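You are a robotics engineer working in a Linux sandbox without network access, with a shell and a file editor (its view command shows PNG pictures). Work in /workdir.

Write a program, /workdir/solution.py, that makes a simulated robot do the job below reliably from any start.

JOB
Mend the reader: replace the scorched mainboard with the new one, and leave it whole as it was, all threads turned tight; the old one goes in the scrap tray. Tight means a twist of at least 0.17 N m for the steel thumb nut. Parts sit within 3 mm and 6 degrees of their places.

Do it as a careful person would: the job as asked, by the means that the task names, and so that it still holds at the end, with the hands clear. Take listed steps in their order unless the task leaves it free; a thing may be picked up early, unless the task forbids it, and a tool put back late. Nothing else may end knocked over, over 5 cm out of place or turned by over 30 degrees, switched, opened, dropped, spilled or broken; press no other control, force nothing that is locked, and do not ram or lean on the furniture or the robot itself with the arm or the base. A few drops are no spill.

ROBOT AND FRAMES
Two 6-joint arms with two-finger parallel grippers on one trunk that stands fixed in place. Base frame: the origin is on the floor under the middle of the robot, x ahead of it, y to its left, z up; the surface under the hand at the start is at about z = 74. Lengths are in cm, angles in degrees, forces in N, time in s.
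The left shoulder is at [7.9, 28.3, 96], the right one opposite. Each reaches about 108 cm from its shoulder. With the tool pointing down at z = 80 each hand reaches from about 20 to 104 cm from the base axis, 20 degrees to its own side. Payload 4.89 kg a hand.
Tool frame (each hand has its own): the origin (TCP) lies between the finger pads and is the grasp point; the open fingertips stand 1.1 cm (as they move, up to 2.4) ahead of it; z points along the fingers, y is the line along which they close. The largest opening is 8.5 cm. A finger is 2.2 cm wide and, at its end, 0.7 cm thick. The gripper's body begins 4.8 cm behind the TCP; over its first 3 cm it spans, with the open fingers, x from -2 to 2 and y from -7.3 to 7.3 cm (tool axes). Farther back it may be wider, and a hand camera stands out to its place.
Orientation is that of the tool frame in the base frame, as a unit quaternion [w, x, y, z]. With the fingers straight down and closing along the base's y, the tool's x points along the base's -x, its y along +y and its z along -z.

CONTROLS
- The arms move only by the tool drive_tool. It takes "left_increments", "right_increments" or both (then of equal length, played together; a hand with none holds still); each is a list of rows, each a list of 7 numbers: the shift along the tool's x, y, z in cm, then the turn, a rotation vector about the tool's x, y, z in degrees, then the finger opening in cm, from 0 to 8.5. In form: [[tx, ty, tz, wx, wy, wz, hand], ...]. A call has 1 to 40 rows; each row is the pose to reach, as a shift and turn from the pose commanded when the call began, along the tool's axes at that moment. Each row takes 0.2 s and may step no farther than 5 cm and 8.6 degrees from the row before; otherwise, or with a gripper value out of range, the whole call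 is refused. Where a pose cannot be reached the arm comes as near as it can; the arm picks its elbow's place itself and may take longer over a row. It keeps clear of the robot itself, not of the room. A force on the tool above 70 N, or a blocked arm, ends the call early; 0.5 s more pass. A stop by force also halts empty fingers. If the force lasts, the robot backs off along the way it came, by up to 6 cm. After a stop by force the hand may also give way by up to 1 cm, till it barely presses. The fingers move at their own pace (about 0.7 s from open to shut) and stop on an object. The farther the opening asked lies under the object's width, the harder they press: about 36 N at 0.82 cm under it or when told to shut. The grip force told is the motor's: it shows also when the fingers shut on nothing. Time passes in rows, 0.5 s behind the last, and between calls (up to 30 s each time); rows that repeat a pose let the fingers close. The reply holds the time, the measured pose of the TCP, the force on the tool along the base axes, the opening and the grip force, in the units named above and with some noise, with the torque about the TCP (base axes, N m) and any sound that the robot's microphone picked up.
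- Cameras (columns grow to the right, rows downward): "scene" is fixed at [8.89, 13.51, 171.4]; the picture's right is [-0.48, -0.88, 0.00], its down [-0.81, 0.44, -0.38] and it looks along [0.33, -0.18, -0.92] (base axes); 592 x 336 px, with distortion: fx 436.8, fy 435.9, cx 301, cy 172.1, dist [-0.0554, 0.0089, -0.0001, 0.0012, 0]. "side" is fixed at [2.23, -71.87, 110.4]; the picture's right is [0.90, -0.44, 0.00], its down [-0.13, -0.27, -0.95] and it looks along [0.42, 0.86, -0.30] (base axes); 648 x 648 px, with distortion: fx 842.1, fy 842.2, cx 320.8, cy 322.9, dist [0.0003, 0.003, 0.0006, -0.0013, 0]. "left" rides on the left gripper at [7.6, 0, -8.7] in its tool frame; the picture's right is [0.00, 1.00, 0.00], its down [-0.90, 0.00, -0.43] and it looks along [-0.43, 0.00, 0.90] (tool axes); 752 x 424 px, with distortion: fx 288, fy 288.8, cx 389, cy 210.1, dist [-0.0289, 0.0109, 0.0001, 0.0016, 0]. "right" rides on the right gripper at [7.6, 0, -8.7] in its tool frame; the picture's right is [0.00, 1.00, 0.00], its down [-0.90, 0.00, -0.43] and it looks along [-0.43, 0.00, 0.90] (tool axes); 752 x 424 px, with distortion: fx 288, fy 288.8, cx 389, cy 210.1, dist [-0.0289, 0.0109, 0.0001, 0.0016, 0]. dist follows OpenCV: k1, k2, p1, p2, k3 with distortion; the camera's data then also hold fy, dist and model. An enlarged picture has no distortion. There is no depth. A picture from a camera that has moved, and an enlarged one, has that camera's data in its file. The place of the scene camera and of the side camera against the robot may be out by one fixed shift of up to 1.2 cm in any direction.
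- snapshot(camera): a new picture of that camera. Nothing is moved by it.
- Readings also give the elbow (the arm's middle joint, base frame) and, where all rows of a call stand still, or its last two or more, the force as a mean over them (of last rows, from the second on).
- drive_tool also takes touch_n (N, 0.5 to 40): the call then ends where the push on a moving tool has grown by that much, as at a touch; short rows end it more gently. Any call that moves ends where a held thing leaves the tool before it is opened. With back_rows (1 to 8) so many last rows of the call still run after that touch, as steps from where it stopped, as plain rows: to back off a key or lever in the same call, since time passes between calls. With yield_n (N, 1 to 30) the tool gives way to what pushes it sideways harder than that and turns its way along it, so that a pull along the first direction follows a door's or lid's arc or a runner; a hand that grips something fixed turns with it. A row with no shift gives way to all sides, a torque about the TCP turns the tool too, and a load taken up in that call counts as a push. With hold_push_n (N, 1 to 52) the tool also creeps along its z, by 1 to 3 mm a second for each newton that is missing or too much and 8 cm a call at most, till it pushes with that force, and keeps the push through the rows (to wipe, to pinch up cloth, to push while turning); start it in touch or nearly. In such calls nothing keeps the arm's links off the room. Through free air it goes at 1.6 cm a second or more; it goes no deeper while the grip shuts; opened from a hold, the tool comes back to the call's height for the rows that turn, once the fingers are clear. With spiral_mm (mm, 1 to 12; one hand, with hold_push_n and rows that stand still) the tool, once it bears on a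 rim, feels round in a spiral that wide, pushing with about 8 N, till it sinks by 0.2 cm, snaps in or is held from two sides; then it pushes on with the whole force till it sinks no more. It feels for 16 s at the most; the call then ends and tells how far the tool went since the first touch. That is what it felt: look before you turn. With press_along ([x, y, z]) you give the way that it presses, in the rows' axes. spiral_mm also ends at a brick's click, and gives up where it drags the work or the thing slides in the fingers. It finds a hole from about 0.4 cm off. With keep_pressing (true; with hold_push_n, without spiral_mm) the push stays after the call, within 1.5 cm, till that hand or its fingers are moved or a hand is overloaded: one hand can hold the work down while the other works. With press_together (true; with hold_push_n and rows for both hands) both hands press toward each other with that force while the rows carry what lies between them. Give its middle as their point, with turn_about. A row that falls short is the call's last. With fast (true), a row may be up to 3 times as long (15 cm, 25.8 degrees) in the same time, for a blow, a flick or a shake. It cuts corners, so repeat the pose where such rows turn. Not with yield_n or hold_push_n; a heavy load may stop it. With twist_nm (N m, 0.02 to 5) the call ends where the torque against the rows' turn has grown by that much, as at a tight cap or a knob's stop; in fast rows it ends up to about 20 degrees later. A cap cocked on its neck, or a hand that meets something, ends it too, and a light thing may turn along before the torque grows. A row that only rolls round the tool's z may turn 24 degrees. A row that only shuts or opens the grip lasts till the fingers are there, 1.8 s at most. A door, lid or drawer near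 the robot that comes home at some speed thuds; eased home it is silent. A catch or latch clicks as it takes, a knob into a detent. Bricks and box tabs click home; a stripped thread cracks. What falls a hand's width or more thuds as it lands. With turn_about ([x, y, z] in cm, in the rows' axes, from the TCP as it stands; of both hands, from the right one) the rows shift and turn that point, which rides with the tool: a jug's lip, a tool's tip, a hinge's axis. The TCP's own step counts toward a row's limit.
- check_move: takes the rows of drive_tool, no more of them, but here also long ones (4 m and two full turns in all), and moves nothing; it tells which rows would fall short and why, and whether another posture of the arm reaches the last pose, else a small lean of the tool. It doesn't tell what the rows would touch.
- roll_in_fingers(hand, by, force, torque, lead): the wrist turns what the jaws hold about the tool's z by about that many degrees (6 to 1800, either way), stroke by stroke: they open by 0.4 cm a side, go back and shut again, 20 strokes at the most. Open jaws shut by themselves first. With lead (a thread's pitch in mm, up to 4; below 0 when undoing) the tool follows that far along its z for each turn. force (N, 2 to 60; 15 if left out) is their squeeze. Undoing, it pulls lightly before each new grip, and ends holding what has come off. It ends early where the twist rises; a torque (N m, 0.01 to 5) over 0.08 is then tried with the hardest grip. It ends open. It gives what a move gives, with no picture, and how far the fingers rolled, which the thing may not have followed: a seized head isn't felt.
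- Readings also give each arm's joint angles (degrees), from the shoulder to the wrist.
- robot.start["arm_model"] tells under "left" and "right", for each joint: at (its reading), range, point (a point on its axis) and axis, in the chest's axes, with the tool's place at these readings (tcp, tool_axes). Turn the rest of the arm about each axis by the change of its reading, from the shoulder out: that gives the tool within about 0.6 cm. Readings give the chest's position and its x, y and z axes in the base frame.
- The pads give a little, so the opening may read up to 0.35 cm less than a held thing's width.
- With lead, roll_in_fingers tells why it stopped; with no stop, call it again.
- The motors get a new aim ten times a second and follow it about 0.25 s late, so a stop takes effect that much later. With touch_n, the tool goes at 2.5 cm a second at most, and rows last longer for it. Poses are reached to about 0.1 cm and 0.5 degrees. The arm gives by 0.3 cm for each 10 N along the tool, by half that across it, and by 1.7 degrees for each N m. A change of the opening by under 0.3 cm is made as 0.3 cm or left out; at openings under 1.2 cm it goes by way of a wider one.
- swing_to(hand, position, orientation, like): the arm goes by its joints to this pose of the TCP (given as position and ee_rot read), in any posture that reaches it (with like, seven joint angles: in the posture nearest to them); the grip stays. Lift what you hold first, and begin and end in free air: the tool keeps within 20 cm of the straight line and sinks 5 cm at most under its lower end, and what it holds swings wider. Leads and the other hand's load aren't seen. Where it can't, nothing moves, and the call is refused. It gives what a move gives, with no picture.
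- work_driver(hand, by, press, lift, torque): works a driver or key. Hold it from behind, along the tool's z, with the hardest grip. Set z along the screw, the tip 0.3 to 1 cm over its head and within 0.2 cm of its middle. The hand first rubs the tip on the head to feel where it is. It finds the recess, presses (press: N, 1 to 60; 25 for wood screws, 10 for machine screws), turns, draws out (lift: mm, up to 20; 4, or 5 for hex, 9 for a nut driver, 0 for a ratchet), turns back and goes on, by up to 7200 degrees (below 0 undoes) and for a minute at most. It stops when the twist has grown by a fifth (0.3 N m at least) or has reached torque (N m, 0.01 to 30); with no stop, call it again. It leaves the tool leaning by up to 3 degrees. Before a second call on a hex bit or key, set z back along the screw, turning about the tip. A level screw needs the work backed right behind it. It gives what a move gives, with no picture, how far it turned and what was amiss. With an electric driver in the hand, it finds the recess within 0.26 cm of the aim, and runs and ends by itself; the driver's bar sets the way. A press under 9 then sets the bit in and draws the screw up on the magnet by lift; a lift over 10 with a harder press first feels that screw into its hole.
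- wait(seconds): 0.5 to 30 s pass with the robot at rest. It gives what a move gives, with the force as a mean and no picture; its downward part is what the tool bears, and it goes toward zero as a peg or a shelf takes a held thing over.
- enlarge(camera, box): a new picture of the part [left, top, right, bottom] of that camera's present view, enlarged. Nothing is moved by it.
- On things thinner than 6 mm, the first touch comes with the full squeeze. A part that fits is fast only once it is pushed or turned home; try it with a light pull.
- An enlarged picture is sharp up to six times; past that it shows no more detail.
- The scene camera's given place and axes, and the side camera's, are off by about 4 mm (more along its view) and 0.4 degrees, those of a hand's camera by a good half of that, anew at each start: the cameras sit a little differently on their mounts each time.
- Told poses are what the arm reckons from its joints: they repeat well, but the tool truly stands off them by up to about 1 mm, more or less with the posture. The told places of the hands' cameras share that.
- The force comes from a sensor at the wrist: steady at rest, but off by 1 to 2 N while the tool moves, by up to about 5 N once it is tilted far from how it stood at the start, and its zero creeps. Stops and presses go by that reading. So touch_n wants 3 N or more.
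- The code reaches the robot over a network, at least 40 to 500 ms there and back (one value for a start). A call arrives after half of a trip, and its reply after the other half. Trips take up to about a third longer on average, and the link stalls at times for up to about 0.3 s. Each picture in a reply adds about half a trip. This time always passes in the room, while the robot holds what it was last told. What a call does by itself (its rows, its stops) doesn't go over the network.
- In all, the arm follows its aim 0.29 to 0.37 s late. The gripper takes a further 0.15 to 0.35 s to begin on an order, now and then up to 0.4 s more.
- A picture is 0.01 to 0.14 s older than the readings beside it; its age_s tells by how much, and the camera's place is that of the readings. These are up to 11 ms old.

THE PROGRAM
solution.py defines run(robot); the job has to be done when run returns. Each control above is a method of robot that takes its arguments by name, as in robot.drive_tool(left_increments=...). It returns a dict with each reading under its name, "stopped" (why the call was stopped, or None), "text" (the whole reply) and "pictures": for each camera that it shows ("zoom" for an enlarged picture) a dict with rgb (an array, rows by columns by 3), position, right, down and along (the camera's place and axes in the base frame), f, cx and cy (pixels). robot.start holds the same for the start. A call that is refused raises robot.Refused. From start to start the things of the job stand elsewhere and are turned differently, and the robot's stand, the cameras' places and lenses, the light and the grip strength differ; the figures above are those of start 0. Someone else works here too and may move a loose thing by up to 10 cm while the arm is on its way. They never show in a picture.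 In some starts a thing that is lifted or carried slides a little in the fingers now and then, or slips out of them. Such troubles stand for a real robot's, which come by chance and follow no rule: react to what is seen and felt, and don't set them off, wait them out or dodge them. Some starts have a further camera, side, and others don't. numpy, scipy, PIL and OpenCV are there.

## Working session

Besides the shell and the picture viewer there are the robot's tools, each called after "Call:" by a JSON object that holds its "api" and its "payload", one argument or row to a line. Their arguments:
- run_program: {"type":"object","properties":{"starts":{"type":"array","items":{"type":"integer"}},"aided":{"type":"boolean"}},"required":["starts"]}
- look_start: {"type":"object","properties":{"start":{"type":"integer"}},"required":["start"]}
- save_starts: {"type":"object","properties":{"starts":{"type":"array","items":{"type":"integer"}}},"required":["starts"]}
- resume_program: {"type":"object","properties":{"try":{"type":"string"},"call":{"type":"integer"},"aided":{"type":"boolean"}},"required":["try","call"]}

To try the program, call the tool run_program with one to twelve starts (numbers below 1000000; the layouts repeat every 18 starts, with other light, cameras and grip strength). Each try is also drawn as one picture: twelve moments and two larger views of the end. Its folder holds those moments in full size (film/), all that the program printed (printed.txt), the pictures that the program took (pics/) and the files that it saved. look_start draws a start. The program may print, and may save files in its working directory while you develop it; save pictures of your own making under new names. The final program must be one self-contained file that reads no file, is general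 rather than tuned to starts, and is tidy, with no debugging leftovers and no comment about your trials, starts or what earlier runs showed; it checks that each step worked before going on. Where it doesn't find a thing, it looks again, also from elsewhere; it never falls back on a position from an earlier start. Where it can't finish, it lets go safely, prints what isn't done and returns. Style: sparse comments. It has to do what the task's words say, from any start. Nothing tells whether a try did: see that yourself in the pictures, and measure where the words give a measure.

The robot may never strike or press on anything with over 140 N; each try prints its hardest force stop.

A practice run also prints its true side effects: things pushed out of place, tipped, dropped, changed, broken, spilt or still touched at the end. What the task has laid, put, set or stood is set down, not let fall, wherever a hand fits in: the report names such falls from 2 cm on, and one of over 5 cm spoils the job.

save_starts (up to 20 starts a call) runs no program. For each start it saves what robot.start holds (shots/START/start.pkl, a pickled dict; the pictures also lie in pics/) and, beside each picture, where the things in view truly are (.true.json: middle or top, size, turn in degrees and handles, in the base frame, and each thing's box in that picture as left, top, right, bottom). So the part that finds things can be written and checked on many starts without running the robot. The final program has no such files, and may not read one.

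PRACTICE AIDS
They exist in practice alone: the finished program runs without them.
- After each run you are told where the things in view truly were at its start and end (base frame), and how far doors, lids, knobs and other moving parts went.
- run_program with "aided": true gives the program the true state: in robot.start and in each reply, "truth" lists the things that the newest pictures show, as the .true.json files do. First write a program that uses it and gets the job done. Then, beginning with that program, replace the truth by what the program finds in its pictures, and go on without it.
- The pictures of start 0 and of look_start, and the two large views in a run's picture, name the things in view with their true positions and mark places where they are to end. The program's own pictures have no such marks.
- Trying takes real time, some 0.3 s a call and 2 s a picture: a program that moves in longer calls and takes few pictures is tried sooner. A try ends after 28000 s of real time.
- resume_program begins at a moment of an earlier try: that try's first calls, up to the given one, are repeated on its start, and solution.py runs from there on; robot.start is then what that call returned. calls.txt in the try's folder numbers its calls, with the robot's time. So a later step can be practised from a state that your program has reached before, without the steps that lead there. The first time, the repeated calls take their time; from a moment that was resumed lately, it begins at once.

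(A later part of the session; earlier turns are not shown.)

```bash
cd /workdir; ls; ls runs | tail -30; wc -l dev/p*.py; cd runs/021_start72; ls | head -20; grep -v "refine\|choose" log.txt | cut -c1-175 | tail -120
```

```text
dev
dev_bak_0630
m.png
m_scene.png
mont.py
pics
runs
shots
solution.py
start0
summ.py
007_start0
008_start0
009_start0
010_start0
011_start0
014_start1
015_start1
016_start1
017_start1
018_start56
018_start65
019_start4
020_start63
020_start65
020_start66
020_start69
020_start70
020_start71
021_start63
021_start69
021_start70
021_start72
021_start73
021_start74
021_start75
021_start76
021_start77
021_start78
021_start79
021_start80
   84 dev/p0_head.py
  303 dev/p1_vision.py
  299 dev/p2_parts.py
  268 dev/p3_arm.py
  668 dev/p4_job.py
 1622 total
calls.txt
film
film.png
free.png
k0009_cover.pkl
k0018_nut.pkl
k0020_nut.pkl
k0045_heldnut.pkl
k0054_cover.pkl
k0055_nut.pkl
k0057_nut.pkl
k0059_nut.pkl
k0084_heldnut.pkl
k0093_cover.pkl
k0095_cover.pkl
k0102_heldcover.pkl
k0111_housing.pkl
k0112_bar.pkl
k0115_bar.pkl
k0122_heldbar.pkl
[ 289  667.2]     l 28  [45.66 21.98 88.3 ] w-44 t21.9 gap 3.48 0.0 F [1.0, 0.7, 0.6] T [-0.07, 0.14, -0.08]  
[ 290  671.6]     l 18 {'touch_n': 5} [45.63 22.02 80.98] w-45 t21.9 gap 3.48 0.0 F [1.0, 0.2, 1.0] T [0.01, 0.16, -0.05]  
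[ 291  672.8]     l 2  [45.61 22.02 81.5 ] w-44 t22.2 gap 3.48 0.1 F [0.7, 0.0, 0.2] T [0.0, 0.08, -0.06]  
[ 292  674.0]     l 2  [45.62 22.03 81.5 ] w-45 t22.1 gap 3.48 0.1 F [1.2, 0.2, 0.6] T [0.0, 0.16, -0.09]  
[ 293  676.1]     l 19 {'touch_n': 5} [45.65 22.1  80.53] w-45 t21.9 gap 3.48 0.2 F [0.8, 0.3, 1.1] T [-0.01, 0.13, -0.05] stopped in row 7 (left hand): the force on the tool 
[ 293  676.1] TROUBLE in reach_round the fingers met something on the way to the first thumb nut
[ 293  676.1] TROUBLE in pick the fingers met something on the way to the first thumb nut
[ 293  676.1] TROUBLE in pick the fingers met something on the way to the first thumb nut
[ 293  676.1] withdraw
[ 294  677.9]     l 5  [45.55 21.99 88.38] w-45 t21.9 gap 3.48 0.0 F [1.0, 0.4, 0.5] T [-0.04, 0.13, -0.08]  
[ 295  678.9]     r 1  [ 41.89 -27.03 101.83] w-3 t0.2 gap 6.79 0.0 F [0.4, -0.2, 0.3] T [0.04, 0.03, 0.01]  
[ 295  678.9]    -> left MAKESHIFT [46.75 22.03 76.47] w-135 t22 width 2.38 cost -0.4 crowd 35.4 sink 3.45 stretch 38.0 room 4.6
[ 295  678.9] find left first thumb nut 
[ 296  684.6]     l 24  [42.75 18.03 88.13] w-119 t0.0 gap 3.48 0.0 F [0.7, 0.6, 0.3] T [-0.1, 0.11, -0.02]  
[ 296  684.6] measure left first thumb nut  
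[ 298  690.9]     l 22  [50.21 18.65 88.08] w-23 t0.2 gap 3.48 0.0 F [0.3, 0.1, 0.5] T [-0.01, 0.02, -0.02]  
[ 299  690.9]    -> first thumb nut (46.23 21.51 75.50 y180.0 t180.0) from (46.19 21.46 73.50 y0.0 t0.0) anyhow
[ 299  690.9] pick left first thumb nut 
[ 299  690.9] pick left first thumb nut 
[ 299  690.9] reach_round left first thumb nut 
[ 299  690.9]    -> left MAKESHIFT [46.23 22.3  76.47] w-94 t22 width 2.38 cost -0.4 crowd 35.4 sink 3.45 stretch 29.6 room 8.7
[ 300  696.5]     l 19  [46.26 22.28 88.31] w-94 t22.0 gap 3.48 0.1 F [1.3, 0.5, 1.2] T [-0.01, 0.15, -0.1]  
[ 301  701.0]     l 18 {'touch_n': 5} [46.21 22.32 80.98] w-94 t21.8 gap 3.48 0.1 F [1.3, 0.9, 1.3] T [-0.08, 0.15, -0.07]  
[ 302  702.2]     l 2  [46.2  22.37 81.51] w-94 t22.4 gap 3.48 0.0 F [1.3, 0.4, 0.8] T [-0.02, 0.16, -0.09]  
[ 303  703.4]     l 2  [46.29 22.2  81.51] w-93 t21.8 gap 3.48 0.1 F [0.9, 1.1, 0.6] T [-0.14, 0.11, -0.07]  
[ 304  706.0]     l 19 {'touch_n': 5} [46.34 22.3  79.87] w-94 t21.8 gap 3.48 0.0 F [1.1, 1.3, 1.9] T [-0.05, 0.08, -0.06] stopped in row 9 (left hand): the force on the tool 
[ 304  706.0] TROUBLE in reach_round the fingers met something on the way to the first thumb nut
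[ 304  706.0] TROUBLE in pick the fingers met something on the way to the first thumb nut
[ 304  706.0] TROUBLE in pick the fingers met something on the way to the first thumb nut
[ 304  706.0] withdraw
[ 305  708.0]     l 6  [46.26 22.28 88.34] w-94 t21.9 gap 3.48 0.2 F [1.1, 0.7, 1.0] T [-0.06, 0.13, -0.09]  
[ 306  709.0]     r 1  [ 41.89 -27.03 101.83] w-3 t0.2 gap 6.79 0.1 F [0.2, -0.2, 0.3] T [0.04, 0.02, 0.01]  
[ 306  709.0]    -> left MAKESHIFT [46.8  22.07 76.47] w-135 t22 width 2.38 cost -0.4 crowd 35.3 sink 3.45 stretch 38.0 room 4.6
[ 306  709.0] find left first thumb nut 
[ 307  713.2]     l 17  [42.76 18.05 88.11] w-120 t0.1 gap 3.48 0.0 F [0.6, 0.7, 0.2] T [-0.12, 0.08, 0.0]  
[ 307  713.2] measure left first thumb nut  
[ 309  719.9]     l 24  [50.17 18.67 88.17] w-23 t0.1 gap 3.48 0.2 F [0.6, 0.1, 0.4] T [-0.03, 0.08, -0.01]  
[ 310  719.9]    -> first thumb nut (46.22 21.49 75.50 y180.0 t180.0) from (46.23 21.51 73.50 y0.0 t0.0) anyhow
[ 310  719.9] pick left first thumb nut 
[ 310  719.9] pick left first thumb nut 
[ 310  719.9] reach_round left first thumb nut 
[ 310  719.9]    -> left MAKESHIFT [46.78 22.05 76.47] w-135 t22 width 2.38 cost -0.4 crowd 35.3 sink 3.45 stretch 38.0 room 4.6
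[ 311  727.0]     l 26  [46.75 22.05 88.35] w-135 t21.8 gap 3.48 0.1 F [1.5, 0.8, 1.4] T [-0.09, 0.13, -0.04]  
[ 312  731.5]     l 18 {'touch_n': 5} [46.82 22.03 80.97] w-135 t22.2 gap 3.48 0.0 F [0.9, 0.5, 1.5] T [-0.04, 0.03, -0.02]  
[ 313  732.7]     l 2  [46.78 22.08 81.51] w-135 t22.1 gap 3.48 0.0 F [1.4, 0.7, 1.0] T [-0.09, 0.12, -0.05]  
[ 314  733.9]     l 2  [46.76 22.07 81.51] w-135 t22.0 gap 3.48 0.0 F [1.1, 0.9, 1.2] T [-0.1, 0.08, -0.02]  
[ 315  736.5]     l 19 {'touch_n': 5} [46.79 22.06 79.75] w-135 t21.9 gap 3.48 0.0 F [0.9, 2.0, 2.5] T [-0.14, 0.06, -0.01] stopped in row 10 (left hand): the force on the too
[ 315  736.5] TROUBLE in reach_round the fingers met something on the way to the first thumb nut
[ 315  736.5] TROUBLE in pick the fingers met something on the way to the first thumb nut
[ 315  736.5] TROUBLE in pick the fingers met something on the way to the first thumb nut
[ 315  736.5] withdraw
[ 316  738.5]     l 6  [46.79 22.04 88.36] w-135 t21.8 gap 3.48 0.0 F [1.5, 1.4, 0.9] T [-0.19, 0.14, -0.03]  
[ 317  739.6]     r 1  [ 41.89 -27.03 101.84] w-3 t0.2 gap 6.79 0.2 F [0.4, -0.4, 0.5] T [0.06, 0.04, 0.0]  
[ 317  739.6]    -> left MAKESHIFT [45.66 22.05 76.47] w-45 t22 width 2.38 cost -0.4 crowd 39.7 sink 4.27 stretch 23.7 room 9.5
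[ 317  739.6] find left first thumb nut 
[ 318  745.6]     l 26  [49.77 18.   88.13] w-32 t0.3 gap 3.48 0.1 F [0.2, 0.5, 0.0] T [-0.08, 0.03, -0.02]  
[ 318  745.6] measure left first thumb nut  
[ 320  752.3]     l 24  [48.92 25.41 88.13] w59 t0.3 gap 3.48 0.2 F [0.4, 0.2, 0.1] T [-0.02, 0.05, -0.02]  
[ 321  752.3]    -> first thumb nut (46.18 21.47 75.50 y180.0 t180.0) from (46.22 21.49 73.50 y0.0 t0.0) anyhow
[ 321  752.3] pick left first thumb nut 
[ 321  752.3] pick left first thumb nut 
[ 321  752.3] reach_round left first thumb nut 
[ 321  752.3]    -> left MAKESHIFT [45.39 21.47 76.47] w13 t22 width 2.38 cost -0.4 crowd 39.7 sink 4.27 stretch 24.8 room 12.1
[ 322  758.0]     l 19  [45.41 21.52 88.32] w13 t22.0 gap 3.48 0.0 F [0.0, -0.3, -0.3] T [0.05, -0.01, -0.01]  
[ 323  762.5]     l 18 {'touch_n': 5} [45.32 21.54 81.03] w12 t21.9 gap 3.48 0.0 F [0.7, 0.1, 0.4] T [-0.01, 0.11, -0.01]  
[ 324  763.7]     l 2  [45.38 21.43 81.46] w13 t22.0 gap 3.48 0.0 F [0.7, -0.2, 0.0] T [0.02, 0.09, 0.0]  
[ 325  764.9]     l 2  [45.39 21.43 81.55] w13 t21.9 gap 3.48 0.0 F [0.7, 0.1, -0.6] T [-0.01, 0.06, -0.02]  
[ 326  767.0]     l 20 {'touch_n': 5} [45.42 21.47 80.53] w12 t21.9 gap 3.48 0.1 F [0.5, -0.2, -0.3] T [0.01, 0.04, 0.01] stopped in row 7 (left hand): the force on the tool c
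[ 326  767.0] TROUBLE in reach_round the fingers met something on the way to the first thumb nut
[ 326  767.0] TROUBLE in pick the fingers met something on the way to the first thumb nut
[ 326  767.0] TROUBLE in pick the fingers met something on the way to the first thumb nut
[ 326  767.0] withdraw
[ 327  768.8]     l 5  [45.38 21.51 88.37] w12 t21.9 gap 3.48 0.1 F [0.0, -0.1, -0.4] T [0.01, -0.01, -0.02]  
[ 328  769.8]     r 1  [ 41.89 -27.02 101.84] w-3 t0.2 gap 6.79 0.0 F [0.2, -0.1, 0.5] T [0.02, 0.01, 0.0]  
[ 328  769.8]    -> left MAKESHIFT [45.62 22.04 76.47] w-45 t22 width 2.38 cost -0.4 crowd 39.7 sink 4.27 stretch 23.7 room 9.5
[ 328  769.8] find left first thumb nut 
[ 329  773.6]     l 15  [49.72 17.99 88.07] w-32 t0.0 gap 3.48 0.1 F [0.2, 0.4, 0.0] T [-0.07, 0.03, -0.01]  
[ 329  773.6] measure left first thumb nut  
[ 331  780.3]     l 24  [48.95 25.42 88.18] w59 t0.2 gap 3.48 0.1 F [0.2, 0.1, 0.5] T [-0.03, 0.02, 0.0]  
[ 332  780.3]    -> first thumb nut (46.20 21.46 75.50 y180.0 t180.0) from (46.18 21.47 73.50 y0.0 t0.0) anyhow
[ 332  780.3] pick left first thumb nut 
[ 332  780.3] pick left first thumb nut 
[ 332  780.3] reach_round left first thumb nut 
[ 332  780.3]    -> left MAKESHIFT [45.64 22.02 76.47] w-45 t22 width 2.38 cost -0.4 crowd 39.7 sink 4.27 stretch 23.7 room 9.5
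[ 333  787.3]     l 26  [45.66 22.04 88.3 ] w-45 t21.9 gap 3.48 0.1 F [0.8, 0.3, 0.2] T [-0.04, 0.1, -0.05]  
[ 334  791.7]     l 18 {'touch_n': 5} [45.63 22.06 81.04] w-44 t21.8 gap 3.48 0.1 F [0.8, 0.2, 0.6] T [-0.01, 0.12, -0.04]  
[ 335  792.9]     l 2  [45.57 21.97 81.46] w-45 t22.1 gap 3.48 0.2 F [0.8, 0.1, 0.5] T [-0.02, 0.11, -0.06]  
[ 336  794.1]     l 2  [45.66 22.   81.56] w-44 t21.8 gap 3.48 0.0 F [0.7, 0.0, 0.3] T [-0.01, 0.1, -0.07]  
[ 337  796.1]     l 20 {'touch_n': 5} [45.7  22.03 80.52] w-44 t21.8 gap 3.48 0.0 F [1.1, 0.5, 1.2] T [-0.07, 0.16, -0.07] stopped in row 6 (left hand): the force on the tool 
[ 337  796.1] TROUBLE in reach_round the fingers met something on the way to the first thumb nut
[ 337  796.1] TROUBLE in pick the fingers met something on the way to the first thumb nut
[ 337  796.1] TROUBLE in pick the fingers met something on the way to the first thumb nut
[ 337  796.1] withdraw
[ 338  797.9]     l 5  [45.56 22.08 88.37] w-44 t21.8 gap 3.48 0.1 F [1.2, 0.6, 0.2] T [-0.09, 0.15, -0.09]  
[ 339  798.9]     r 1  [ 41.89 -27.03 101.84] w-3 t0.2 gap 6.79 0.1 F [0.1, -0.4, 0.6] T [0.07, 0.0, 0.0]  
[ 339  798.9]    -> left MAKESHIFT [46.76 22.02 76.47] w-135 t22 width 2.38 cost -0.4 crowd 35.4 sink 3.45 stretch 38.0 room 4.6
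[ 339  798.9] find left first thumb nut 
[ 340  804.6]     l 24  [42.83 18.   88.14] w-120 t0.2 gap 3.48 0.1 F [0.8, 0.5, 0.3] T [-0.08, 0.11, -0.01]  
[ 340  804.6] measure left first thumb nut  
[ 342  810.7]     l 22  [50.16 18.59 88.15] w-23 t0.1 gap 3.48 0.0 F [0.5, 0.0, 0.4] T [-0.02, 0.06, -0.01]  
[ 343  810.7]    -> first thumb nut (46.19 21.44 75.50 y180.0 t180.0) from (46.20 21.46 73.50 y0.0 t0.0) anyhow
[ 343  810.7] pick left first thumb nut 
[ 343  810.7] pick left first thumb nut 
[ 343  810.7] reach_round left first thumb nut 
[ 343  810.7]    -> left MAKESHIFT [46.75 22.   76.47] w-135 t22 width 2.38 cost -0.4 crowd 35.4 sink 3.45 stretch 38.0 room 4.6
[ 344  817.6]     l 26  [46.73 21.98 88.28] w-135 t21.7 gap 3.48 0.1 F [1.2, 1.3, 0.7] T [-0.17, 0.09, -0.01]  
[ 345  822.0]     l 18 {'touch_n': 5} [46.66 22.02 81.04] w-135 t21.9 gap 3.48 0.1 F [1.2, 0.8, 1.2] T [-0.09, 0.09, -0.03]  
[ 346  823.2]     l 2  [46.83 22.06 81.55] w-135 t22.4 gap 3.48 0.1 F [1.3, 1.0, 1.3] T [-0.1, 0.1, -0.04]  
[ 347  824.4]     l 2  [46.76 21.97 81.55] w-135 t21.9 gap 3.48 0.0 F [1.4, 1.1, 0.6] T [-0.14, 0.14, -0.04]  
[ 348  827.0]     l 20 {'touch_n': 5} [46.77 22.   79.79] w-135 t21.9 gap 3.48 0.1 F [1.3, 1.2, 1.7] T [-0.09, 0.04, -0.01] stopped in row 10 (left hand): the force on the too
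[ 348  827.0] TROUBLE in reach_round the fingers met something on the way to the first thumb nut
[ 348  827.0] TROUBLE in pick the fingers met something on the way to the first thumb nut
[ 348  827.0] TROUBLE in pick the fingers met something on the way to the first thumb nut
[ 348  827.0] withdraw
[ 349  829.0]     l 6  [46.73 21.98 88.37] w-135 t21.9 gap 3.48 0.0 F [1.2, 1.1, 0.7] T [-0.15, 0.1, -0.04]  
[ 350  830.0]     r 1  [ 41.89 -27.03 101.84] w-3 t0.2 gap 6.79 0.2 F [0.4, -0.4, 0.6] T [0.06, 0.03, 0.01]  
[ 351  837.5]     l 33  [ 39.95  39.97 102.06] w-19 t0.3 gap 3.48 0.1 F [0.4, 0.2, 0.3] T [-0.04, 0.05, -0.02]  
[ 351  837.5] withdraw
[ 352  838.5]     l 1  [ 39.95  39.97 102.06] w-19 t0.3 gap 3.48 0.0 F [0.2, 0.3, -0.3] T [-0.07, 0.01, -0.02]  
[ 353  839.5]     r 1  [ 41.89 -27.03 101.83] w-3 t0.2 gap 6.79 0.2 F [-0.3, -0.4, 0.4] T [0.07, -0.06, -0.01]  
```

```bash
cd /workdir/dev; cat p4_job.py
```

```text
# ---------------------------------------------------------------- the job

NUT_SEAT, THREAD_TOP, PITCH = 4.0, 4.6, 0.1
TRAY_FLOOR = 0.4
STROKE = 160.0
TIGHT = 0.25
ATTEMPTS = 10
SLACK = 0.55  # how much higher than planned the fingers may take a part

# pose: the one that the part is taken to have; a makeshift grasp only serves to lay the part down anew
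Grasp = namedtuple('Grasp', 'tool pose width cost makeshift')


class Grip:
    """How a flat part is taken by its edges.

    tip and lowest: heights of the fingertips' middle and lower corner over the part's underside;
    across: the tool's yaw to the part's; spare and bite: the opening beyond and under its width;
    play: how far the part may be found out of place in the fingers; edge: the height of its edges.
    """

    def __init__(self, width, tip, lowest, across=0, shifts=(0.0,), makeshifts=(), edge=None, spare=1.2, bite=0.85,
                 yaws=(0, 180), leans=(0, 8, -8, 16, -16, 24, -24), play=(2, 0.15, 1, 0.7, 12, 1.5)):
        self.width, self.spare, self.bite, self.edge, self.play = width, spare, bite, edge, play
        self.open, self.shut, self.makeshifts = width + spare, width - bite, makeshifts
        self.holds = []
        for yaw, lean, shift in product(yaws, leans, shifts + makeshifts):
            rot = pointing_down(across + yaw, lean)
            point = np.array([shift, 0, max(tip, lowest + 1.1 * abs(rot[2, 0]))])
            cost = abs(lean) / 8 + max(0, -lean) / 16 + 0.3 * abs(shift - shifts[0])
            self.holds.append((frame(point - fingertip(width) * rot[:, 2], rot=rot), cost, shift))

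    def grasps(self, part):
        """All grasps; for a part that lies aslant also those with the jaws nearer to level."""
        slant = np.degrees(np.arcsin(part.pose[2, 1]))
        for share in (0, 0.4, 0.7, 0.85, 1) if self.edge and part.astray and abs(slant) > 5 else (0,):
            pose, width = part.pose, self.width
            if share:
                width = width * np.cos(np.radians(share * slant)) + self.edge * abs(np.sin(np.radians(share * slant)))
                low_edge = frame((0, -np.sign(slant) * self.width / 2, self.edge), rot=turn([-share * slant, 0, 0]))
                pose = pose @ low_edge @ frame((0, np.sign(slant) * width / 2, -self.edge))
            for tool, cost, shift in self.holds:
                makeshift = share > 0 or shift in self.makeshifts
                if part.astray or not makeshift:
                    yield Grasp(pose @ tool, pose, width, cost + 2 * makeshift + share, makeshift)


class NutGrip(Grip):
    def grasps(self, nut):
        """For a nut that has fallen over, grasps from which a lean of the hand turns it toward upright."""
        if tilt(nut.pose) < 20:
            yield from (grasp for grasp in super().grasps(nut) if nut.mount is None or tilt(grasp.tool) > 179)
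            return
        middle, axis = apply(nut.pose, UP), nut.pose[:3, 2]
        swing = min(tilt(nut.pose), 78) - 22
        bearings = range(0, 360, 45) if tilt(nut.pose) > 160 else [np.degrees(np.arctan2(axis[1], axis[0]))]
        for bearing, (yaw, first, last) in product(bearings, ((180, -22, swing), (0, swing, -22))):
            rot = pointing_down(bearing + yaw, first)
            tool = frame(middle - (fingertip(self.width) - 0.3) * rot[:, 2], rot=rot)
            pose = frame(middle, rot=rot @ pointing_down(0, last).T) @ frame(-1.1 * UP)
            yield Grasp(tool, pose, self.width, first / 50, True)


COVER_GRIP = Grip(4.8, 2.3, 2.2, across=90, spare=1.5, play=(0.15, 2, 1, 12, 0.7, 1.5))
BAR_GRIP = Grip(2.6, 0.15, 0.1, shifts=(0.0, 2.2, -2.2, 4.2, -4.2), edge=0.8)
BOARD_GRIP = Grip(5.6, -0.3, -0.8, shifts=(0.6,), makeshifts=(-0.3, 1.8, 3.0), edge=0.4, bite=0.6)
NUT_GRIP = NutGrip(2.38, 0.5, 0.15, spare=1.1, yaws=range(0, 360, 45), leans=(0, 12, 24), play=(2, 2, 1, 1e-3, 1e-3, 1e-3))
NUT_TCP = 0.5 + fingertip(2.38)


class Thing:
    """seat: where it goes in the housing; mount: where it sits there now, if it does;
    spot: the place kept for it on the table; astray: it fell, or was not where it had been left."""

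    def __init__(self, name, shape, grip=None, side='left', seat=None, mount=None):
        self.name, self.shape, self.grip, self.side = name, shape, grip, side
        self.seat, self.mount = seat, mount
        self.pose, self.spot, self.holder = None, None, None
        self.astray, self.misses = False, []


class Job:
    def __init__(self, robot):
        self.robot = robot
        self.housing = Thing('housing', HOUSING)
        self.tray = Thing('scrap tray', TRAY)
        self.rest = Thing('spare rest', REST)
        self.cover = Thing('cover', COVER, COVER_GRIP, seat=frame(UP * 2.0), mount=frame(UP * 2.0))
        self.bar = Thing('clamp bar', BAR, BAR_GRIP, seat=frame(UP * 2.7), mount=frame(UP * 2.7))
        self.old = Thing('scorched board', BOARD, BOARD_GRIP, 'right', mount=frame(UP * 1.6))
        self.new = Thing('new board', BOARD, BOARD_GRIP, 'right', seat=frame(UP * 1.6))
        self.nuts = [Thing(f'{name} thumb nut', NUT, NUT_GRIP, seat=frame((x, 0, THREAD_TOP)), mount=frame((x, 0, NUT_SEAT)))
                     for name, x in zip(('first', 'second'), STUDS)]
        self.bench = Bench([self.housing, self.tray, self.rest, self.cover, self.bar, self.old, self.new, *self.nuts])
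        self.arms = [Arm(robot, side, self.bench) for side in ('left', 'right')]

    # ------------------------------------------------------------ finding things

    def overview(self):
        picture = self.robot.snapshot(camera='scene')['pictures']['scene']
        return View(picture, white_balance(picture['rgb']), screens=self.bench.screens())

    def survey(self):
        self.bench.leaflet = None
        scenes = [self.overview()]
        self.bench.lay_out(scenes)
        for arm in self.arms:
            arm.rest()
        self.bench.leaflet = None
        scenes.append(self.overview())
        self.bench.lay_out(scenes + [arm.look() for arm in self.arms])
        for view in scenes:
            view.screens = self.bench.screens()
        for thing, height in ((self.cover, 2.0), (self.tray, 0.0), (self.new, REST.face)):
            places = [place for view in scenes for place in search(view, thing.shape, (68, 0), (44, 42), TABLE + height, 1)]
            thing.pose = max(places, key=lambda place: place[1])[0]
        self.rest.pose = levelled(self.new.pose, TABLE)
        self.place_reader(self.cover.pose)

    def place_reader(self, pose):
        self.housing.pose = levelled(pose, TABLE)
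        for thing in self.bench.things:
            if thing.mount is not None:
                thing.pose = self.housing.pose @ thing.mount

    def stray_nut(self, arm, nut, foot):
        """Look at the nut from two sides, and find it on whatever turns out to lie under it."""
        views = []
        while len(views) < 2:
            if views:
                arm.go_and_see(NUT, frame(foot), pointing_down(tool_yaw(arm.pose) - 100 * np.sign(arm.wrist_angle(arm.pose))))
            views.append(arm.look(foot + NUT.corners * [2, 2, 1]))
            views[-1].screens += self.bench.screens(nut)
            for _ in range(3):
                pose = fallen_nut(views, foot)
                if pose is None:
                    return None
                middle, supposed = apply(pose, UP), foot[2]
                on_stud = min(apart(pose, self.housing.pose @ other.seat) for other in self.nuts) < 0.7
                floor = TABLE + (nut.seat if nut.mount is None else nut.mount)[2, 3] if on_stud else self.bench.ground(middle, nut)
                foot = views[-1].along_ray(middle, middle[2] + floor - supposed) * [1, 1, 0] + UP * floor
                if abs(floor - supposed) < 0.05:
                    break
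        return standing_nut(views[-1], pose) if tilt(pose) < 1 else pose

    def measure(self, arm, thing, guess, anyhow=False):
        """The thing's pose from an enlarged picture, or None if it is not about where it was guessed."""
        if thing.shape is NUT and anyhow:
            return self.stray_nut(arm, thing, guess[:3, 3])
        margin = 1.3 if anyhow else 1.1
        view = arm.look(apply(guess, thing.shape.corners * [margin, margin, 1]))
        if thing.shape is NUT:
            return standing_nut(view, guess)
        pose = lying_pose(view, thing.shape, guess, anyhow)
        if pose is not None and thing.shape is BOARD and is_scorched(view, pose) != (thing is self.old):
            return None
        return pose

    def wider_views(self, arm):
        home = arm.pose
        yield arm.look(), 14
        for way in ((0, 0), (-10, 0), (0, 12), (0, -12), (10, 0)):
            pose = arm.pulled_in(shifted(home, (*way, 0 if arm.load else 12)))
            if arm.room(pose) > 2:
                arm.travel(pose)
                yield arm.look(), 26
            if way == (0, 0):
                yield self.overview(), 30
        arm.rest()
        yield self.overview(), 44

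    def guesses(self, arm, thing):
        last = thing.pose
        yield last
        thing.astray = thing.grip is not None
        heights = [TABLE] if thing.grip is None else [TABLE, TABLE + 2.0, TABLE + 4.0]
        tried = []
        for view, radius in self.wider_views(arm):
            if thing.shape is NUT:
                view.screens += self.bench.screens(thing)
            places = [place for z in heights for place in search(view, thing.shape, last[:3, 3], radius, z)]
            places = [(pose, score - apart(pose, last) / 200) for pose, score in places
                      if score > 0.33 and self.bench.could_bear(thing, pose)]
            for pose, _ in sorted(places, key=lambda place: -place[1])[:3]:
                turns = np.round(wrap(heading(last) - heading(pose)) / thing.shape.period)
                pose = pose @ frame(yaw=turns * thing.shape.period)
                if sum(apart(pose, earlier) < 2 for earlier in tried) < 2:
                    tried.append(pose)
                    yield pose

    def find(self, arm, thing, rot):
        """Look at the thing where it was last seen, and failing that farther and farther around."""
        if thing.shape is NUT and tilt(thing.pose) > 1:
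            thing.pose = frame(apply(thing.pose, UP) - UP)
        last = thing.pose
        for guess in self.guesses(arm, thing):
            turned = turn(UP * (heading(guess) - heading(last))) @ rot
            if not arm.go_and_see(thing.shape, guess, turned):
                continue
            pose = self.measure(arm, thing, guess, thing.astray)
            if pose is not None:
                thing.pose, thing.astray = pose, thing.astray and thing.mount is None
                return
        raise Trouble(f'the {thing.name} was not found')

    def calibrate(self, arm, thing):
        views = []
        for wrist, aside, higher in ((90, 0, 0), (0, 4, 0), (0, -4, 7), (-90, 0, 0)):
            rot = arm.with_wrist_at(frame(thing.pose[:3, 3], rot=DOWN), wrist)[:3, :3]
            if arm.go_and_see(thing.shape, shifted(thing.pose, rot[:, 1] * aside + UP * higher), rot):
                views.append(arm.look(apply(thing.pose, thing.shape.corners * [1.1, 1.1, 1])))
        height = 0.0 if thing.seat is None else thing.seat[2, 3]
        mount, pose, share = fit_mount(views, thing.shape, levelled(thing.pose, TABLE + height))
        if len(views) < 3 or share < 0.55:
            raise Trouble(f'the {arm.side} camera could not be checked against the {thing.name}')
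        arm.mount, arm.calibrated, thing.pose = mount, True, pose

    def find_reader(self, arm, rot):
        outside = self.housing if self.cover.mount is None else self.cover
        self.find(arm, outside, rot)
        if not arm.calibrated:
            self.calibrate(arm, outside)
        pose = outside.pose
        if outside is self.cover and abs(pose[2, 3] - TABLE - self.cover.seat[2, 3]) > 1.5:
            self.cover.mount, self.cover.astray = None, True
            return
        self.place_reader(pose)
        outside.pose = pose

    def orient_boards(self, arm):
        """The yellow key in the housing tells which way round the boards go."""
        view = arm.look(apply(self.housing.pose, HOUSING.corners))
        key = plane_grid((-2.8, 1.7), (0.6, 0.3), 0.15, 2.6)
        yaw = max((0, 180), key=lambda a: view.classes_at(apply(self.housing.pose @ frame(yaw=a), key))['yellow'].mean())
        self.new.seat = self.old.mount = frame(UP * self.new.seat[2, 3], yaw)
        self.place_reader(self.housing.pose)

    def locate(self, arm, part, rot):
        if not arm.calibrated or part.mount is not None:
            self.find_reader(arm, rot)
        if part.mount is not None:
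            if part is self.cover:
                return
            if part is self.old:
                self.orient_boards(arm)
            pose = self.measure(arm, part, part.pose)
            if pose is not None:
                part.pose = pose
                return
        self.find(arm, part, rot)
        if part.mount is not None and apart(part.pose, self.housing.pose @ part.mount) > 1.0:
            part.mount, part.astray = None, True
        if part is self.new and not part.astray and abs(part.pose[2, 3] - TABLE - REST.face) < 0.2:
            self.rest.pose = levelled(part.pose, TABLE)

    def gauge(self, arm):
        """Measure how the load lies in the fingers."""
        part = arm.load
        view = arm.look(apply(arm.pose @ arm.hold, part.shape.corners * [1.15, 1.15, 1]), at_load=True)
        for reach in (0.3, 0.9, 1.5):
            pose, share = refine([view], part.shape, view.tool @ arm.hold, part.grip.play, reach)
            if share > 0.6:
                arm.hold = inverse(view.tool) @ pose
                return
        raise Trouble(f'the {part.name} could not be made out in the fingers')

    # ------------------------------------------------------------ choosing grips and places

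    def sinking(self, part, tool, width, margin):
        """How far the hand would stand in the table or in other things."""
        points = apply(tool, hand_points(width, width + part.grip.spare))
        return max(0.0, (self.bench.ground(points, part, margin) - points[:, 2]).max() + 0.08)

    def over_floor(self, part, tool, width):
        return raised(tool, min(self.sinking(part, tool, width, 0.1), SLACK))

    def crowding(self, part, tool, width):
        hard, near = (self.sinking(part, tool, width, margin) for margin in (0.1, 0.5))
        return 2 * min(hard, SLACK) + 20 * np.sqrt(max(0.0, hard - SLACK)) + min(near - hard, 1.5)

    def strain(self, arm, pose, tool):
        """What speaks against holding a part in this pose and lifting it from there."""
        high = raised(tool, max(0.0, TABLE + 6.8 - pose[2, 3]))
        wrist_range = WRIST_RANGE - 10 - 60 * (1 + tool[2, 2])
        return (10 * max(0, arm.stretch(high) - REACH + 0.1) + 2 * max(0, 3 - min(arm.room(tool), arm.room(high)))
                + max(0, abs(arm.wrist_angle(tool)) - wrist_range))
< truncated lines 289-323 >
...erit -= 0.6 * np.maximum(cells[..., 1] - WALL + 27, 0)
        merit -= 0.4 * np.maximum(np.linalg.norm(cells - arm.shoulder, axis=-1) - REACH - 3, 0)
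        behind = apply(inverse(self.bench.leaflet), cells)[..., 1] > 4
        merit[(room < 2) | behind | (cells[..., 0] < 30) | (cells[..., 1] < -28)] = -np.inf
        for index in np.argsort(-merit, axis=None)[:np.isfinite(merit).sum()]:
            spot = frame(cells.reshape(-1, 3)[index], yaw)
            tools = [raised(pose, 2) @ inverse(hold) for pose in both_ways(spot)]
            if all(30 < arm.stretch(tool) < REACH - 4 and arm.room(tool) > 5 for tool in tools):
                return spot
        return None

    def reserve_spot(self, part):
        """Find the part a place on the table; if room is short, take one that was kept for another."""
        for _ in range(2):
            for turned in (0, 90, 45, -45):
                part.spot = self.free_spot(part, heading(part.pose) + turned)
                if part.spot is not None:
                    return
            for other in self.bench.things:
                other.spot = None
        raise Trouble(f'there is no free place for the {part.name}')

    def parking_pose(self, arm):
        part = arm.load
        part.pose = arm.pose @ arm.hold
        if part.spot is None or self.best_goal(arm, part, arm.hold, both_ways(part.spot), arm.pose)[1] > 3:
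            self.reserve_spot(part)
        return self.best_goal(arm, part, arm.hold, both_ways(part.spot), arm.pose)[0]

    # ------------------------------------------------------------ taking and laying down

    def look_at(self, part, goals):
        arm, grasp = self.choose(part, goals(), self.arms)
        for other in self.arms:
            if other is not arm:
                other.rest()
        arm.opening = arm.free_opening = part.grip.open
        self.locate(arm, part, pointing_down(tool_yaw(grasp.tool)))
        return arm

    def reach_round(self, arm, part, goals):
        """Bring the open fingers down round the part, with a last look just above it."""
        grasp = self.choose(part, goals(), [arm])[1]
        if arm.stretch(grasp.tool) > REACH + 0.3:
            raise Trouble(f'the {part.name} is out of reach')
        arm.opening = arm.free_opening = grasp.width + part.grip.spare
        jaws = grasp.tool[:3, 1]
        height = part.shape.size[2] + 3.2 - (grasp.tool[2, 3] - grasp.pose[2, 3]) + 5 * abs(jaws[2])
        above = (max(height, 1.8) + 2 * grasp.makeshift) * (UP - jaws[2] * jaws)
        hover = shifted(grasp.tool, above)
        arm.travel(hover)
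        blocked = arm.pose[2, 3] > hover[2, 3] + 0.3 and arm.feel(hover, 0.45, 5)
        if not blocked and not grasp.makeshift:
            pose = self.measure(arm, part, part.pose)
            if pose is None or apart(pose, part.pose) > 1.0:
                raise Trouble(f'the {part.name} is no longer where it was')
            grasp = grasp._replace(tool=pose @ inverse(part.pose) @ grasp.tool, pose=pose)
            part.pose = pose
        if not blocked:
            tool = self.over_floor(part, grasp.tool, grasp.width)
            arm.align(shifted(tool, above))
            blocked = arm.feel(tool, 0.25, 5) and arm.pose[2, 3] > grasp.tool[2, 3] + SLACK
        if blocked:
            part.misses.append(grasp.tool @ frame(UP * 2))
            raise Trouble(f'the fingers met something on the way to the {part.name}')
        return grasp

    def pick(self, arm, part, goals):
        grasp = self.reach_round(arm, part, goals)
        if part.shape is NUT and part.mount is not None:
            self.unscrew(arm, part)
            grasp = grasp._replace(pose=part.pose)
        else:
            arm.set_fingers(grasp.width - part.grip.bite)
            if not arm.grips(grasp.width, part.grip.width):
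                part.misses.append(grasp.tool @ frame(UP * 2))
                raise Trouble(f'the fingers did not get hold of the {part.name}')
        mount, part.mount, part.holder, part.astray = part.mount, None, arm, grasp.makeshift
        arm.load, arm.hold = part, inverse(arm.pose) @ grasp.pose
        if arm.feel(arm.lifted(arm.pose), 0.4, 7):
            arm.let_go()
            part.mount = part.seat if part.shape is NUT else mount
            part.misses.append(grasp.tool @ frame(UP * 2))
            raise Trouble(f'the {part.name} did not come away')

    def release(self, arm):
        opening = arm.load.grip.open
        arm.let_go()
        arm.set_fingers(opening)
        arm.travel(arm.pose)

    def set_down(self, arm, goal):
        part = arm.load
        tool = self.over_floor(part, goal @ inverse(arm.hold), part.grip.width)
        doubt = 2.5 if part.astray else 0.8
        arm.travel(tool)
        if arm.feel(raised(tool, doubt), 0.35, 5) or not arm.feel(raised(tool, -doubt), 0.12, 4):
            self.bench.free &= part.shape.distance(goal, self.bench.cells) > 0
            part.spot = None
            raise Trouble(f'the {part.name} did not meet a level place')
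        self.release(arm)
        part.pose = goal

    def park(self, part):
        def put(arm):
            goal = self.parking_pose(arm)
            arm.go_and_see(part.shape, goal, (goal @ inverse(arm.hold))[:3, :3])
            self.gauge(arm)
            self.bench.note_free_table(arm.look())
            if (~self.bench.free[part.shape.distance(goal, self.bench.cells) < 1.0]).sum() > 2:
                part.spot = None
                raise Trouble(f'the place for the {part.name} is not free')
            self.set_down(arm, goal)
            return True

        def done():
            room = min(other.shape.distance(other.pose, apply(part.pose, part.shape.corners)).min()
                       for other in self.bench.others(part))
            return part.mount is None and part.pose[2, 3] < TABLE + 0.3 and tilt(part.pose) < 2 and room > 3

        self.transfer(part, list, put, done)
        part.spot = None

    def scrap(self, part):
        def goals():
            return both_ways(levelled(self.tray.pose, TABLE + TRAY_FLOOR) @ frame(yaw=90))

        def put(arm):
            goal, _ = self.best_goal(arm, part, arm.hold, goals(), arm.pose)
            self.find(arm, self.tray, (goal @ inverse(arm.hold))[:3, :3])
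            self.gauge(arm)
            self.set_down(arm, self.best_goal(arm, part, arm.hold, goals(), arm.pose)[0])

        def done():
            inside = abs(apply(inverse(self.tray.pose) @ part.pose, BOARD.corners)) < (7.6, 5.4, 1.5)
            return inside.all() and (not part.astray or len(part.misses) > 2)

        self.transfer(part, goals, put, done)

    def fit(self, part):
        def goals():
            return [self.housing.pose @ part.seat]

        def tool_at_seat(arm):
            return self.best_goal(arm, part, arm.hold, goals(), arm.pose)[0] @ inverse(arm.hold)

        def put(arm):
            self.find_reader(arm, tool_at_seat(arm)[:3, :3])
            self.gauge(arm)
            self.insert(arm, tool_at_seat(arm))

        def done():
            off = inverse(goals()[0]) @ part.pose
            if part.shape is NUT:
                return part.mount is not None and apart(off, np.eye(4)) < 0.3
            return (apart(off, np.eye(4)) < 0.25 and abs(off[2, 3]) < 0.2
                    and tilt(off) < 1.6 and abs(heading(off)) < 4)

        self.transfer(part, goals, put, done)
        part.mount = part.seat

    def insert(self, arm, tool):
        part = arm.load
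        if arm.stretch(arm.lifted(tool)) > REACH + 0.3:
            raise Trouble(f'the reader is out of reach with the {part.name}')
        arm.travel(tool)
        arm.align(arm.lifted(tool))
        if not arm.feel(raised(tool, -0.7), 0.15, 5):
            raise Trouble(f'the {part.name} did not meet its seat')
        for radius in (0.08, 0.16, 0.26):
            if arm.pose[2, 3] > tool[2, 3] + 0.26:
                self.wiggle(arm, radius)
        if arm.pose[2, 3] > tool[2, 3] + 0.3:
            raise Trouble(f'the {part.name} did not go down into its place')
        self.release(arm)
        part.mount, part.pose = part.seat, self.housing.pose @ part.seat

    def wiggle(self, arm, radius):
        level = levelled(frame(arm.pose[:3, 3]), arm.pose[2, 3])
        angles = np.linspace(0, 4 * np.pi, 25)[1:]
        size = np.minimum(np.sin(angles / 4) * 2, 1)
        poses = [shifted(level, radius * s * np.array([np.cos(a), np.sin(a), 0]))
                 @ frame(yaw=5 * radius * s * np.sin(1.5 * a)) @ frame(rot=arm.pose[:3, :3]) for a, s in zip(angles, size)]
        arm.follow(poses, **arm.press_options(8))

    def withdraw(self):
        for arm in self.arms:
            if not arm.load and arm.opening < arm.free_opening:
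                arm.set_fingers(arm.free_opening)
            arm.travel(arm.pose)

    def lay_aside(self, arm):
        part = arm.load
        part.astray = True
        self.set_down(arm, self.parking_pose(arm))
        part.spot = None

    def persist(self, step):
        """Repeat a step till it tells that it is done."""
        troubles = 0
        for _ in range(3 * ATTEMPTS):
            try:
                if troubles:
                    self.withdraw()
                if step(troubles):
                    return
            except Trouble as trouble:
                troubles += 1
                if troubles == ATTEMPTS:
                    raise Failure(trouble)
                print(f'Trying again: {trouble}.')
        raise Failure('the part did not stay where it was put')

    def transfer(self, part, goals, put, done):
        def step(troubles):
            if part.holder and (part.astray or troubles % 3 == 2):
                self.lay_aside(part.holder)
            if not part.holder:
                arm = self.look_at(part, goals)
                if done():
                    return True
                self.pick(arm, part, goals)
            return not part.astray and put(part.holder)

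        self.persist(step)
        part.astray, part.misses = False, []

    # ------------------------------------------------------------ the thumb nuts

    def regrip(self, arm, nut, wrist):
        """Open, roll to this wrist angle and shut again on the nut."""
        angle = arm.wrist_angle(arm.pose) - wrist
        sink = arm.pose[2, 3] - (TABLE + nut.mount[2, 3] + NUT_TCP)
        count = int(abs(angle) / 23.5) + 1
        shares = [0] + [k / count for k in range(1, count + 1)] + [1, 1]
        rows = [[0, 0, sink * share, 0, 0, angle * share, NUT_GRIP.open] for share in shares]
        rows[-1][6] = arm.opening = NUT_GRIP.shut
        arm.drive(rows)
        if not arm.grips(NUT_GRIP.width, NUT_GRIP.width):
            raise Trouble(f'the fingers did not get hold of the {nut.name}')

    @staticmethod
    def note_turn(nut, angle):
        """Keep count of where the nut stands on its thread."""
        height = np.clip(nut.mount[2, 3] - PITCH * angle / 360, NUT_SEAT, THREAD_TOP)
        nut.mount = frame((*nut.seat[:2, 3], height))

    def unscrew(self, arm, nut):
        self.regrip(arm, nut, -STROKE)
        arm.roll(-35, 2.5, **arm.press_options(10))
        for _ in range(11):
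            self.regrip(arm, nut, -STROKE)
            arm.roll(-2 * STROKE, 23.5, -PITCH * 2 * STROKE / 360)
            self.note_turn(nut, -2 * STROKE)
            if nut.mount[2, 3] > THREAD_TOP - 0.1 and not arm.feel(raised(arm.pose, 0.5), 0.1, 3):
                nut.pose = frame(arm.pose[:3, 3] - UP * NUT_TCP)
                return
        raise Trouble(f'the {nut.name} did not come off')

    def turn_tight(self, arm, nut):
        """Turn in small steps and read the twist at rest, bearing down so that the housing stays put."""
        arm.set_fingers(NUT_GRIP.open)
        slack = arm.twist
        self.regrip(arm, nut, arm.wrist_angle(arm.pose) % 90)
        twists = [0.0]
        while len(twists) < 25 and arm.pose[2, 3] > TABLE + nut.mount[2, 3] + NUT_TCP - 0.35:
            arm.roll(2, 2, GIVE * (np.clip(60 * twists[-1], 3, 10) - arm.push))
            twists.append(arm.twist - slack)
            if min(twists[-2:]) > TIGHT:
                return True
        return np.sort(twists)[-3:].min() > TIGHT - 0.04

    def screw_down(self, arm, nut):
        """Tell whether the nut became tight within the turns that its thread has."""
        for _ in range(11):
            self.regrip(arm, nut, STROKE)
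            step = 23.5 if nut.mount[2, 3] > NUT_SEAT + 0.2 else 9.0
            met = arm.roll(2 * STROKE, step, twist_nm=0.1, **arm.press_options(4))
            self.note_turn(nut, STROKE - arm.wrist_angle(arm.pose))
            if met and self.turn_tight(arm, nut):
                return nut.mount[2, 3] < NUT_SEAT + 0.2
        return False

    def fasten(self, nut):
        def goals():
            return [nut.pose]

        def step(troubles):
            if nut.mount is None:
                self.fit(nut)
            arm = self.look_at(nut, goals)
            if nut.mount is None:
                return False
            self.reach_round(arm, nut, goals)
            tight = self.screw_down(arm, nut)
            self.withdraw()
            if not tight:
                self.park(nut)
                raise Trouble(f'the {nut.name} did not run down its thread to the cover')
            return True

        self.persist(step)

    # ------------------------------------------------------------ the whole

    def prepare(self):
        def step(troubles):
            self.survey()
            for part in (self.cover, self.bar, *self.nuts):
                self.reserve_spot(part)
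            return True

        self.persist(step)

    def steps(self):
        taken_off = (*self.nuts, self.cover, self.bar)
        return ([('find the parts', self.prepare)]
                + [(f'take off the {part.name}', partial(self.park, part)) for part in taken_off]
                + [('put the scorched board in the scrap tray', partial(self.scrap, self.old))]
                + [(f'fit the {part.name}', partial(self.fit, part)) for part in (self.new, self.bar, self.cover)]
                + [(f'screw the {nut.name} tight', partial(self.fasten, nut)) for nut in self.nuts])

    def stand_clear(self):
        for arm in self.arms:
            for _ in range(3):
                try:
                    self.withdraw()
                    if arm.load:
                        self.lay_aside(arm)
                    arm.rest()
                    break
                except Trouble as trouble:
                    print(f'While clearing the {arm.side} hand: {trouble}.')


def run(robot):
    job = Job(robot)
    steps = job.steps()
    try:
        while steps:
            steps[0][1]()
            steps.pop(0)
        print('The reader is mended: new board in, both nuts tight, the old board in the scrap tray.')
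    except Failure as failure:
        print(f'Stopped, as {failure}. Not done: ' + '; '.join(name for name, _ in steps) + '.')
    job.stand_clear()
```

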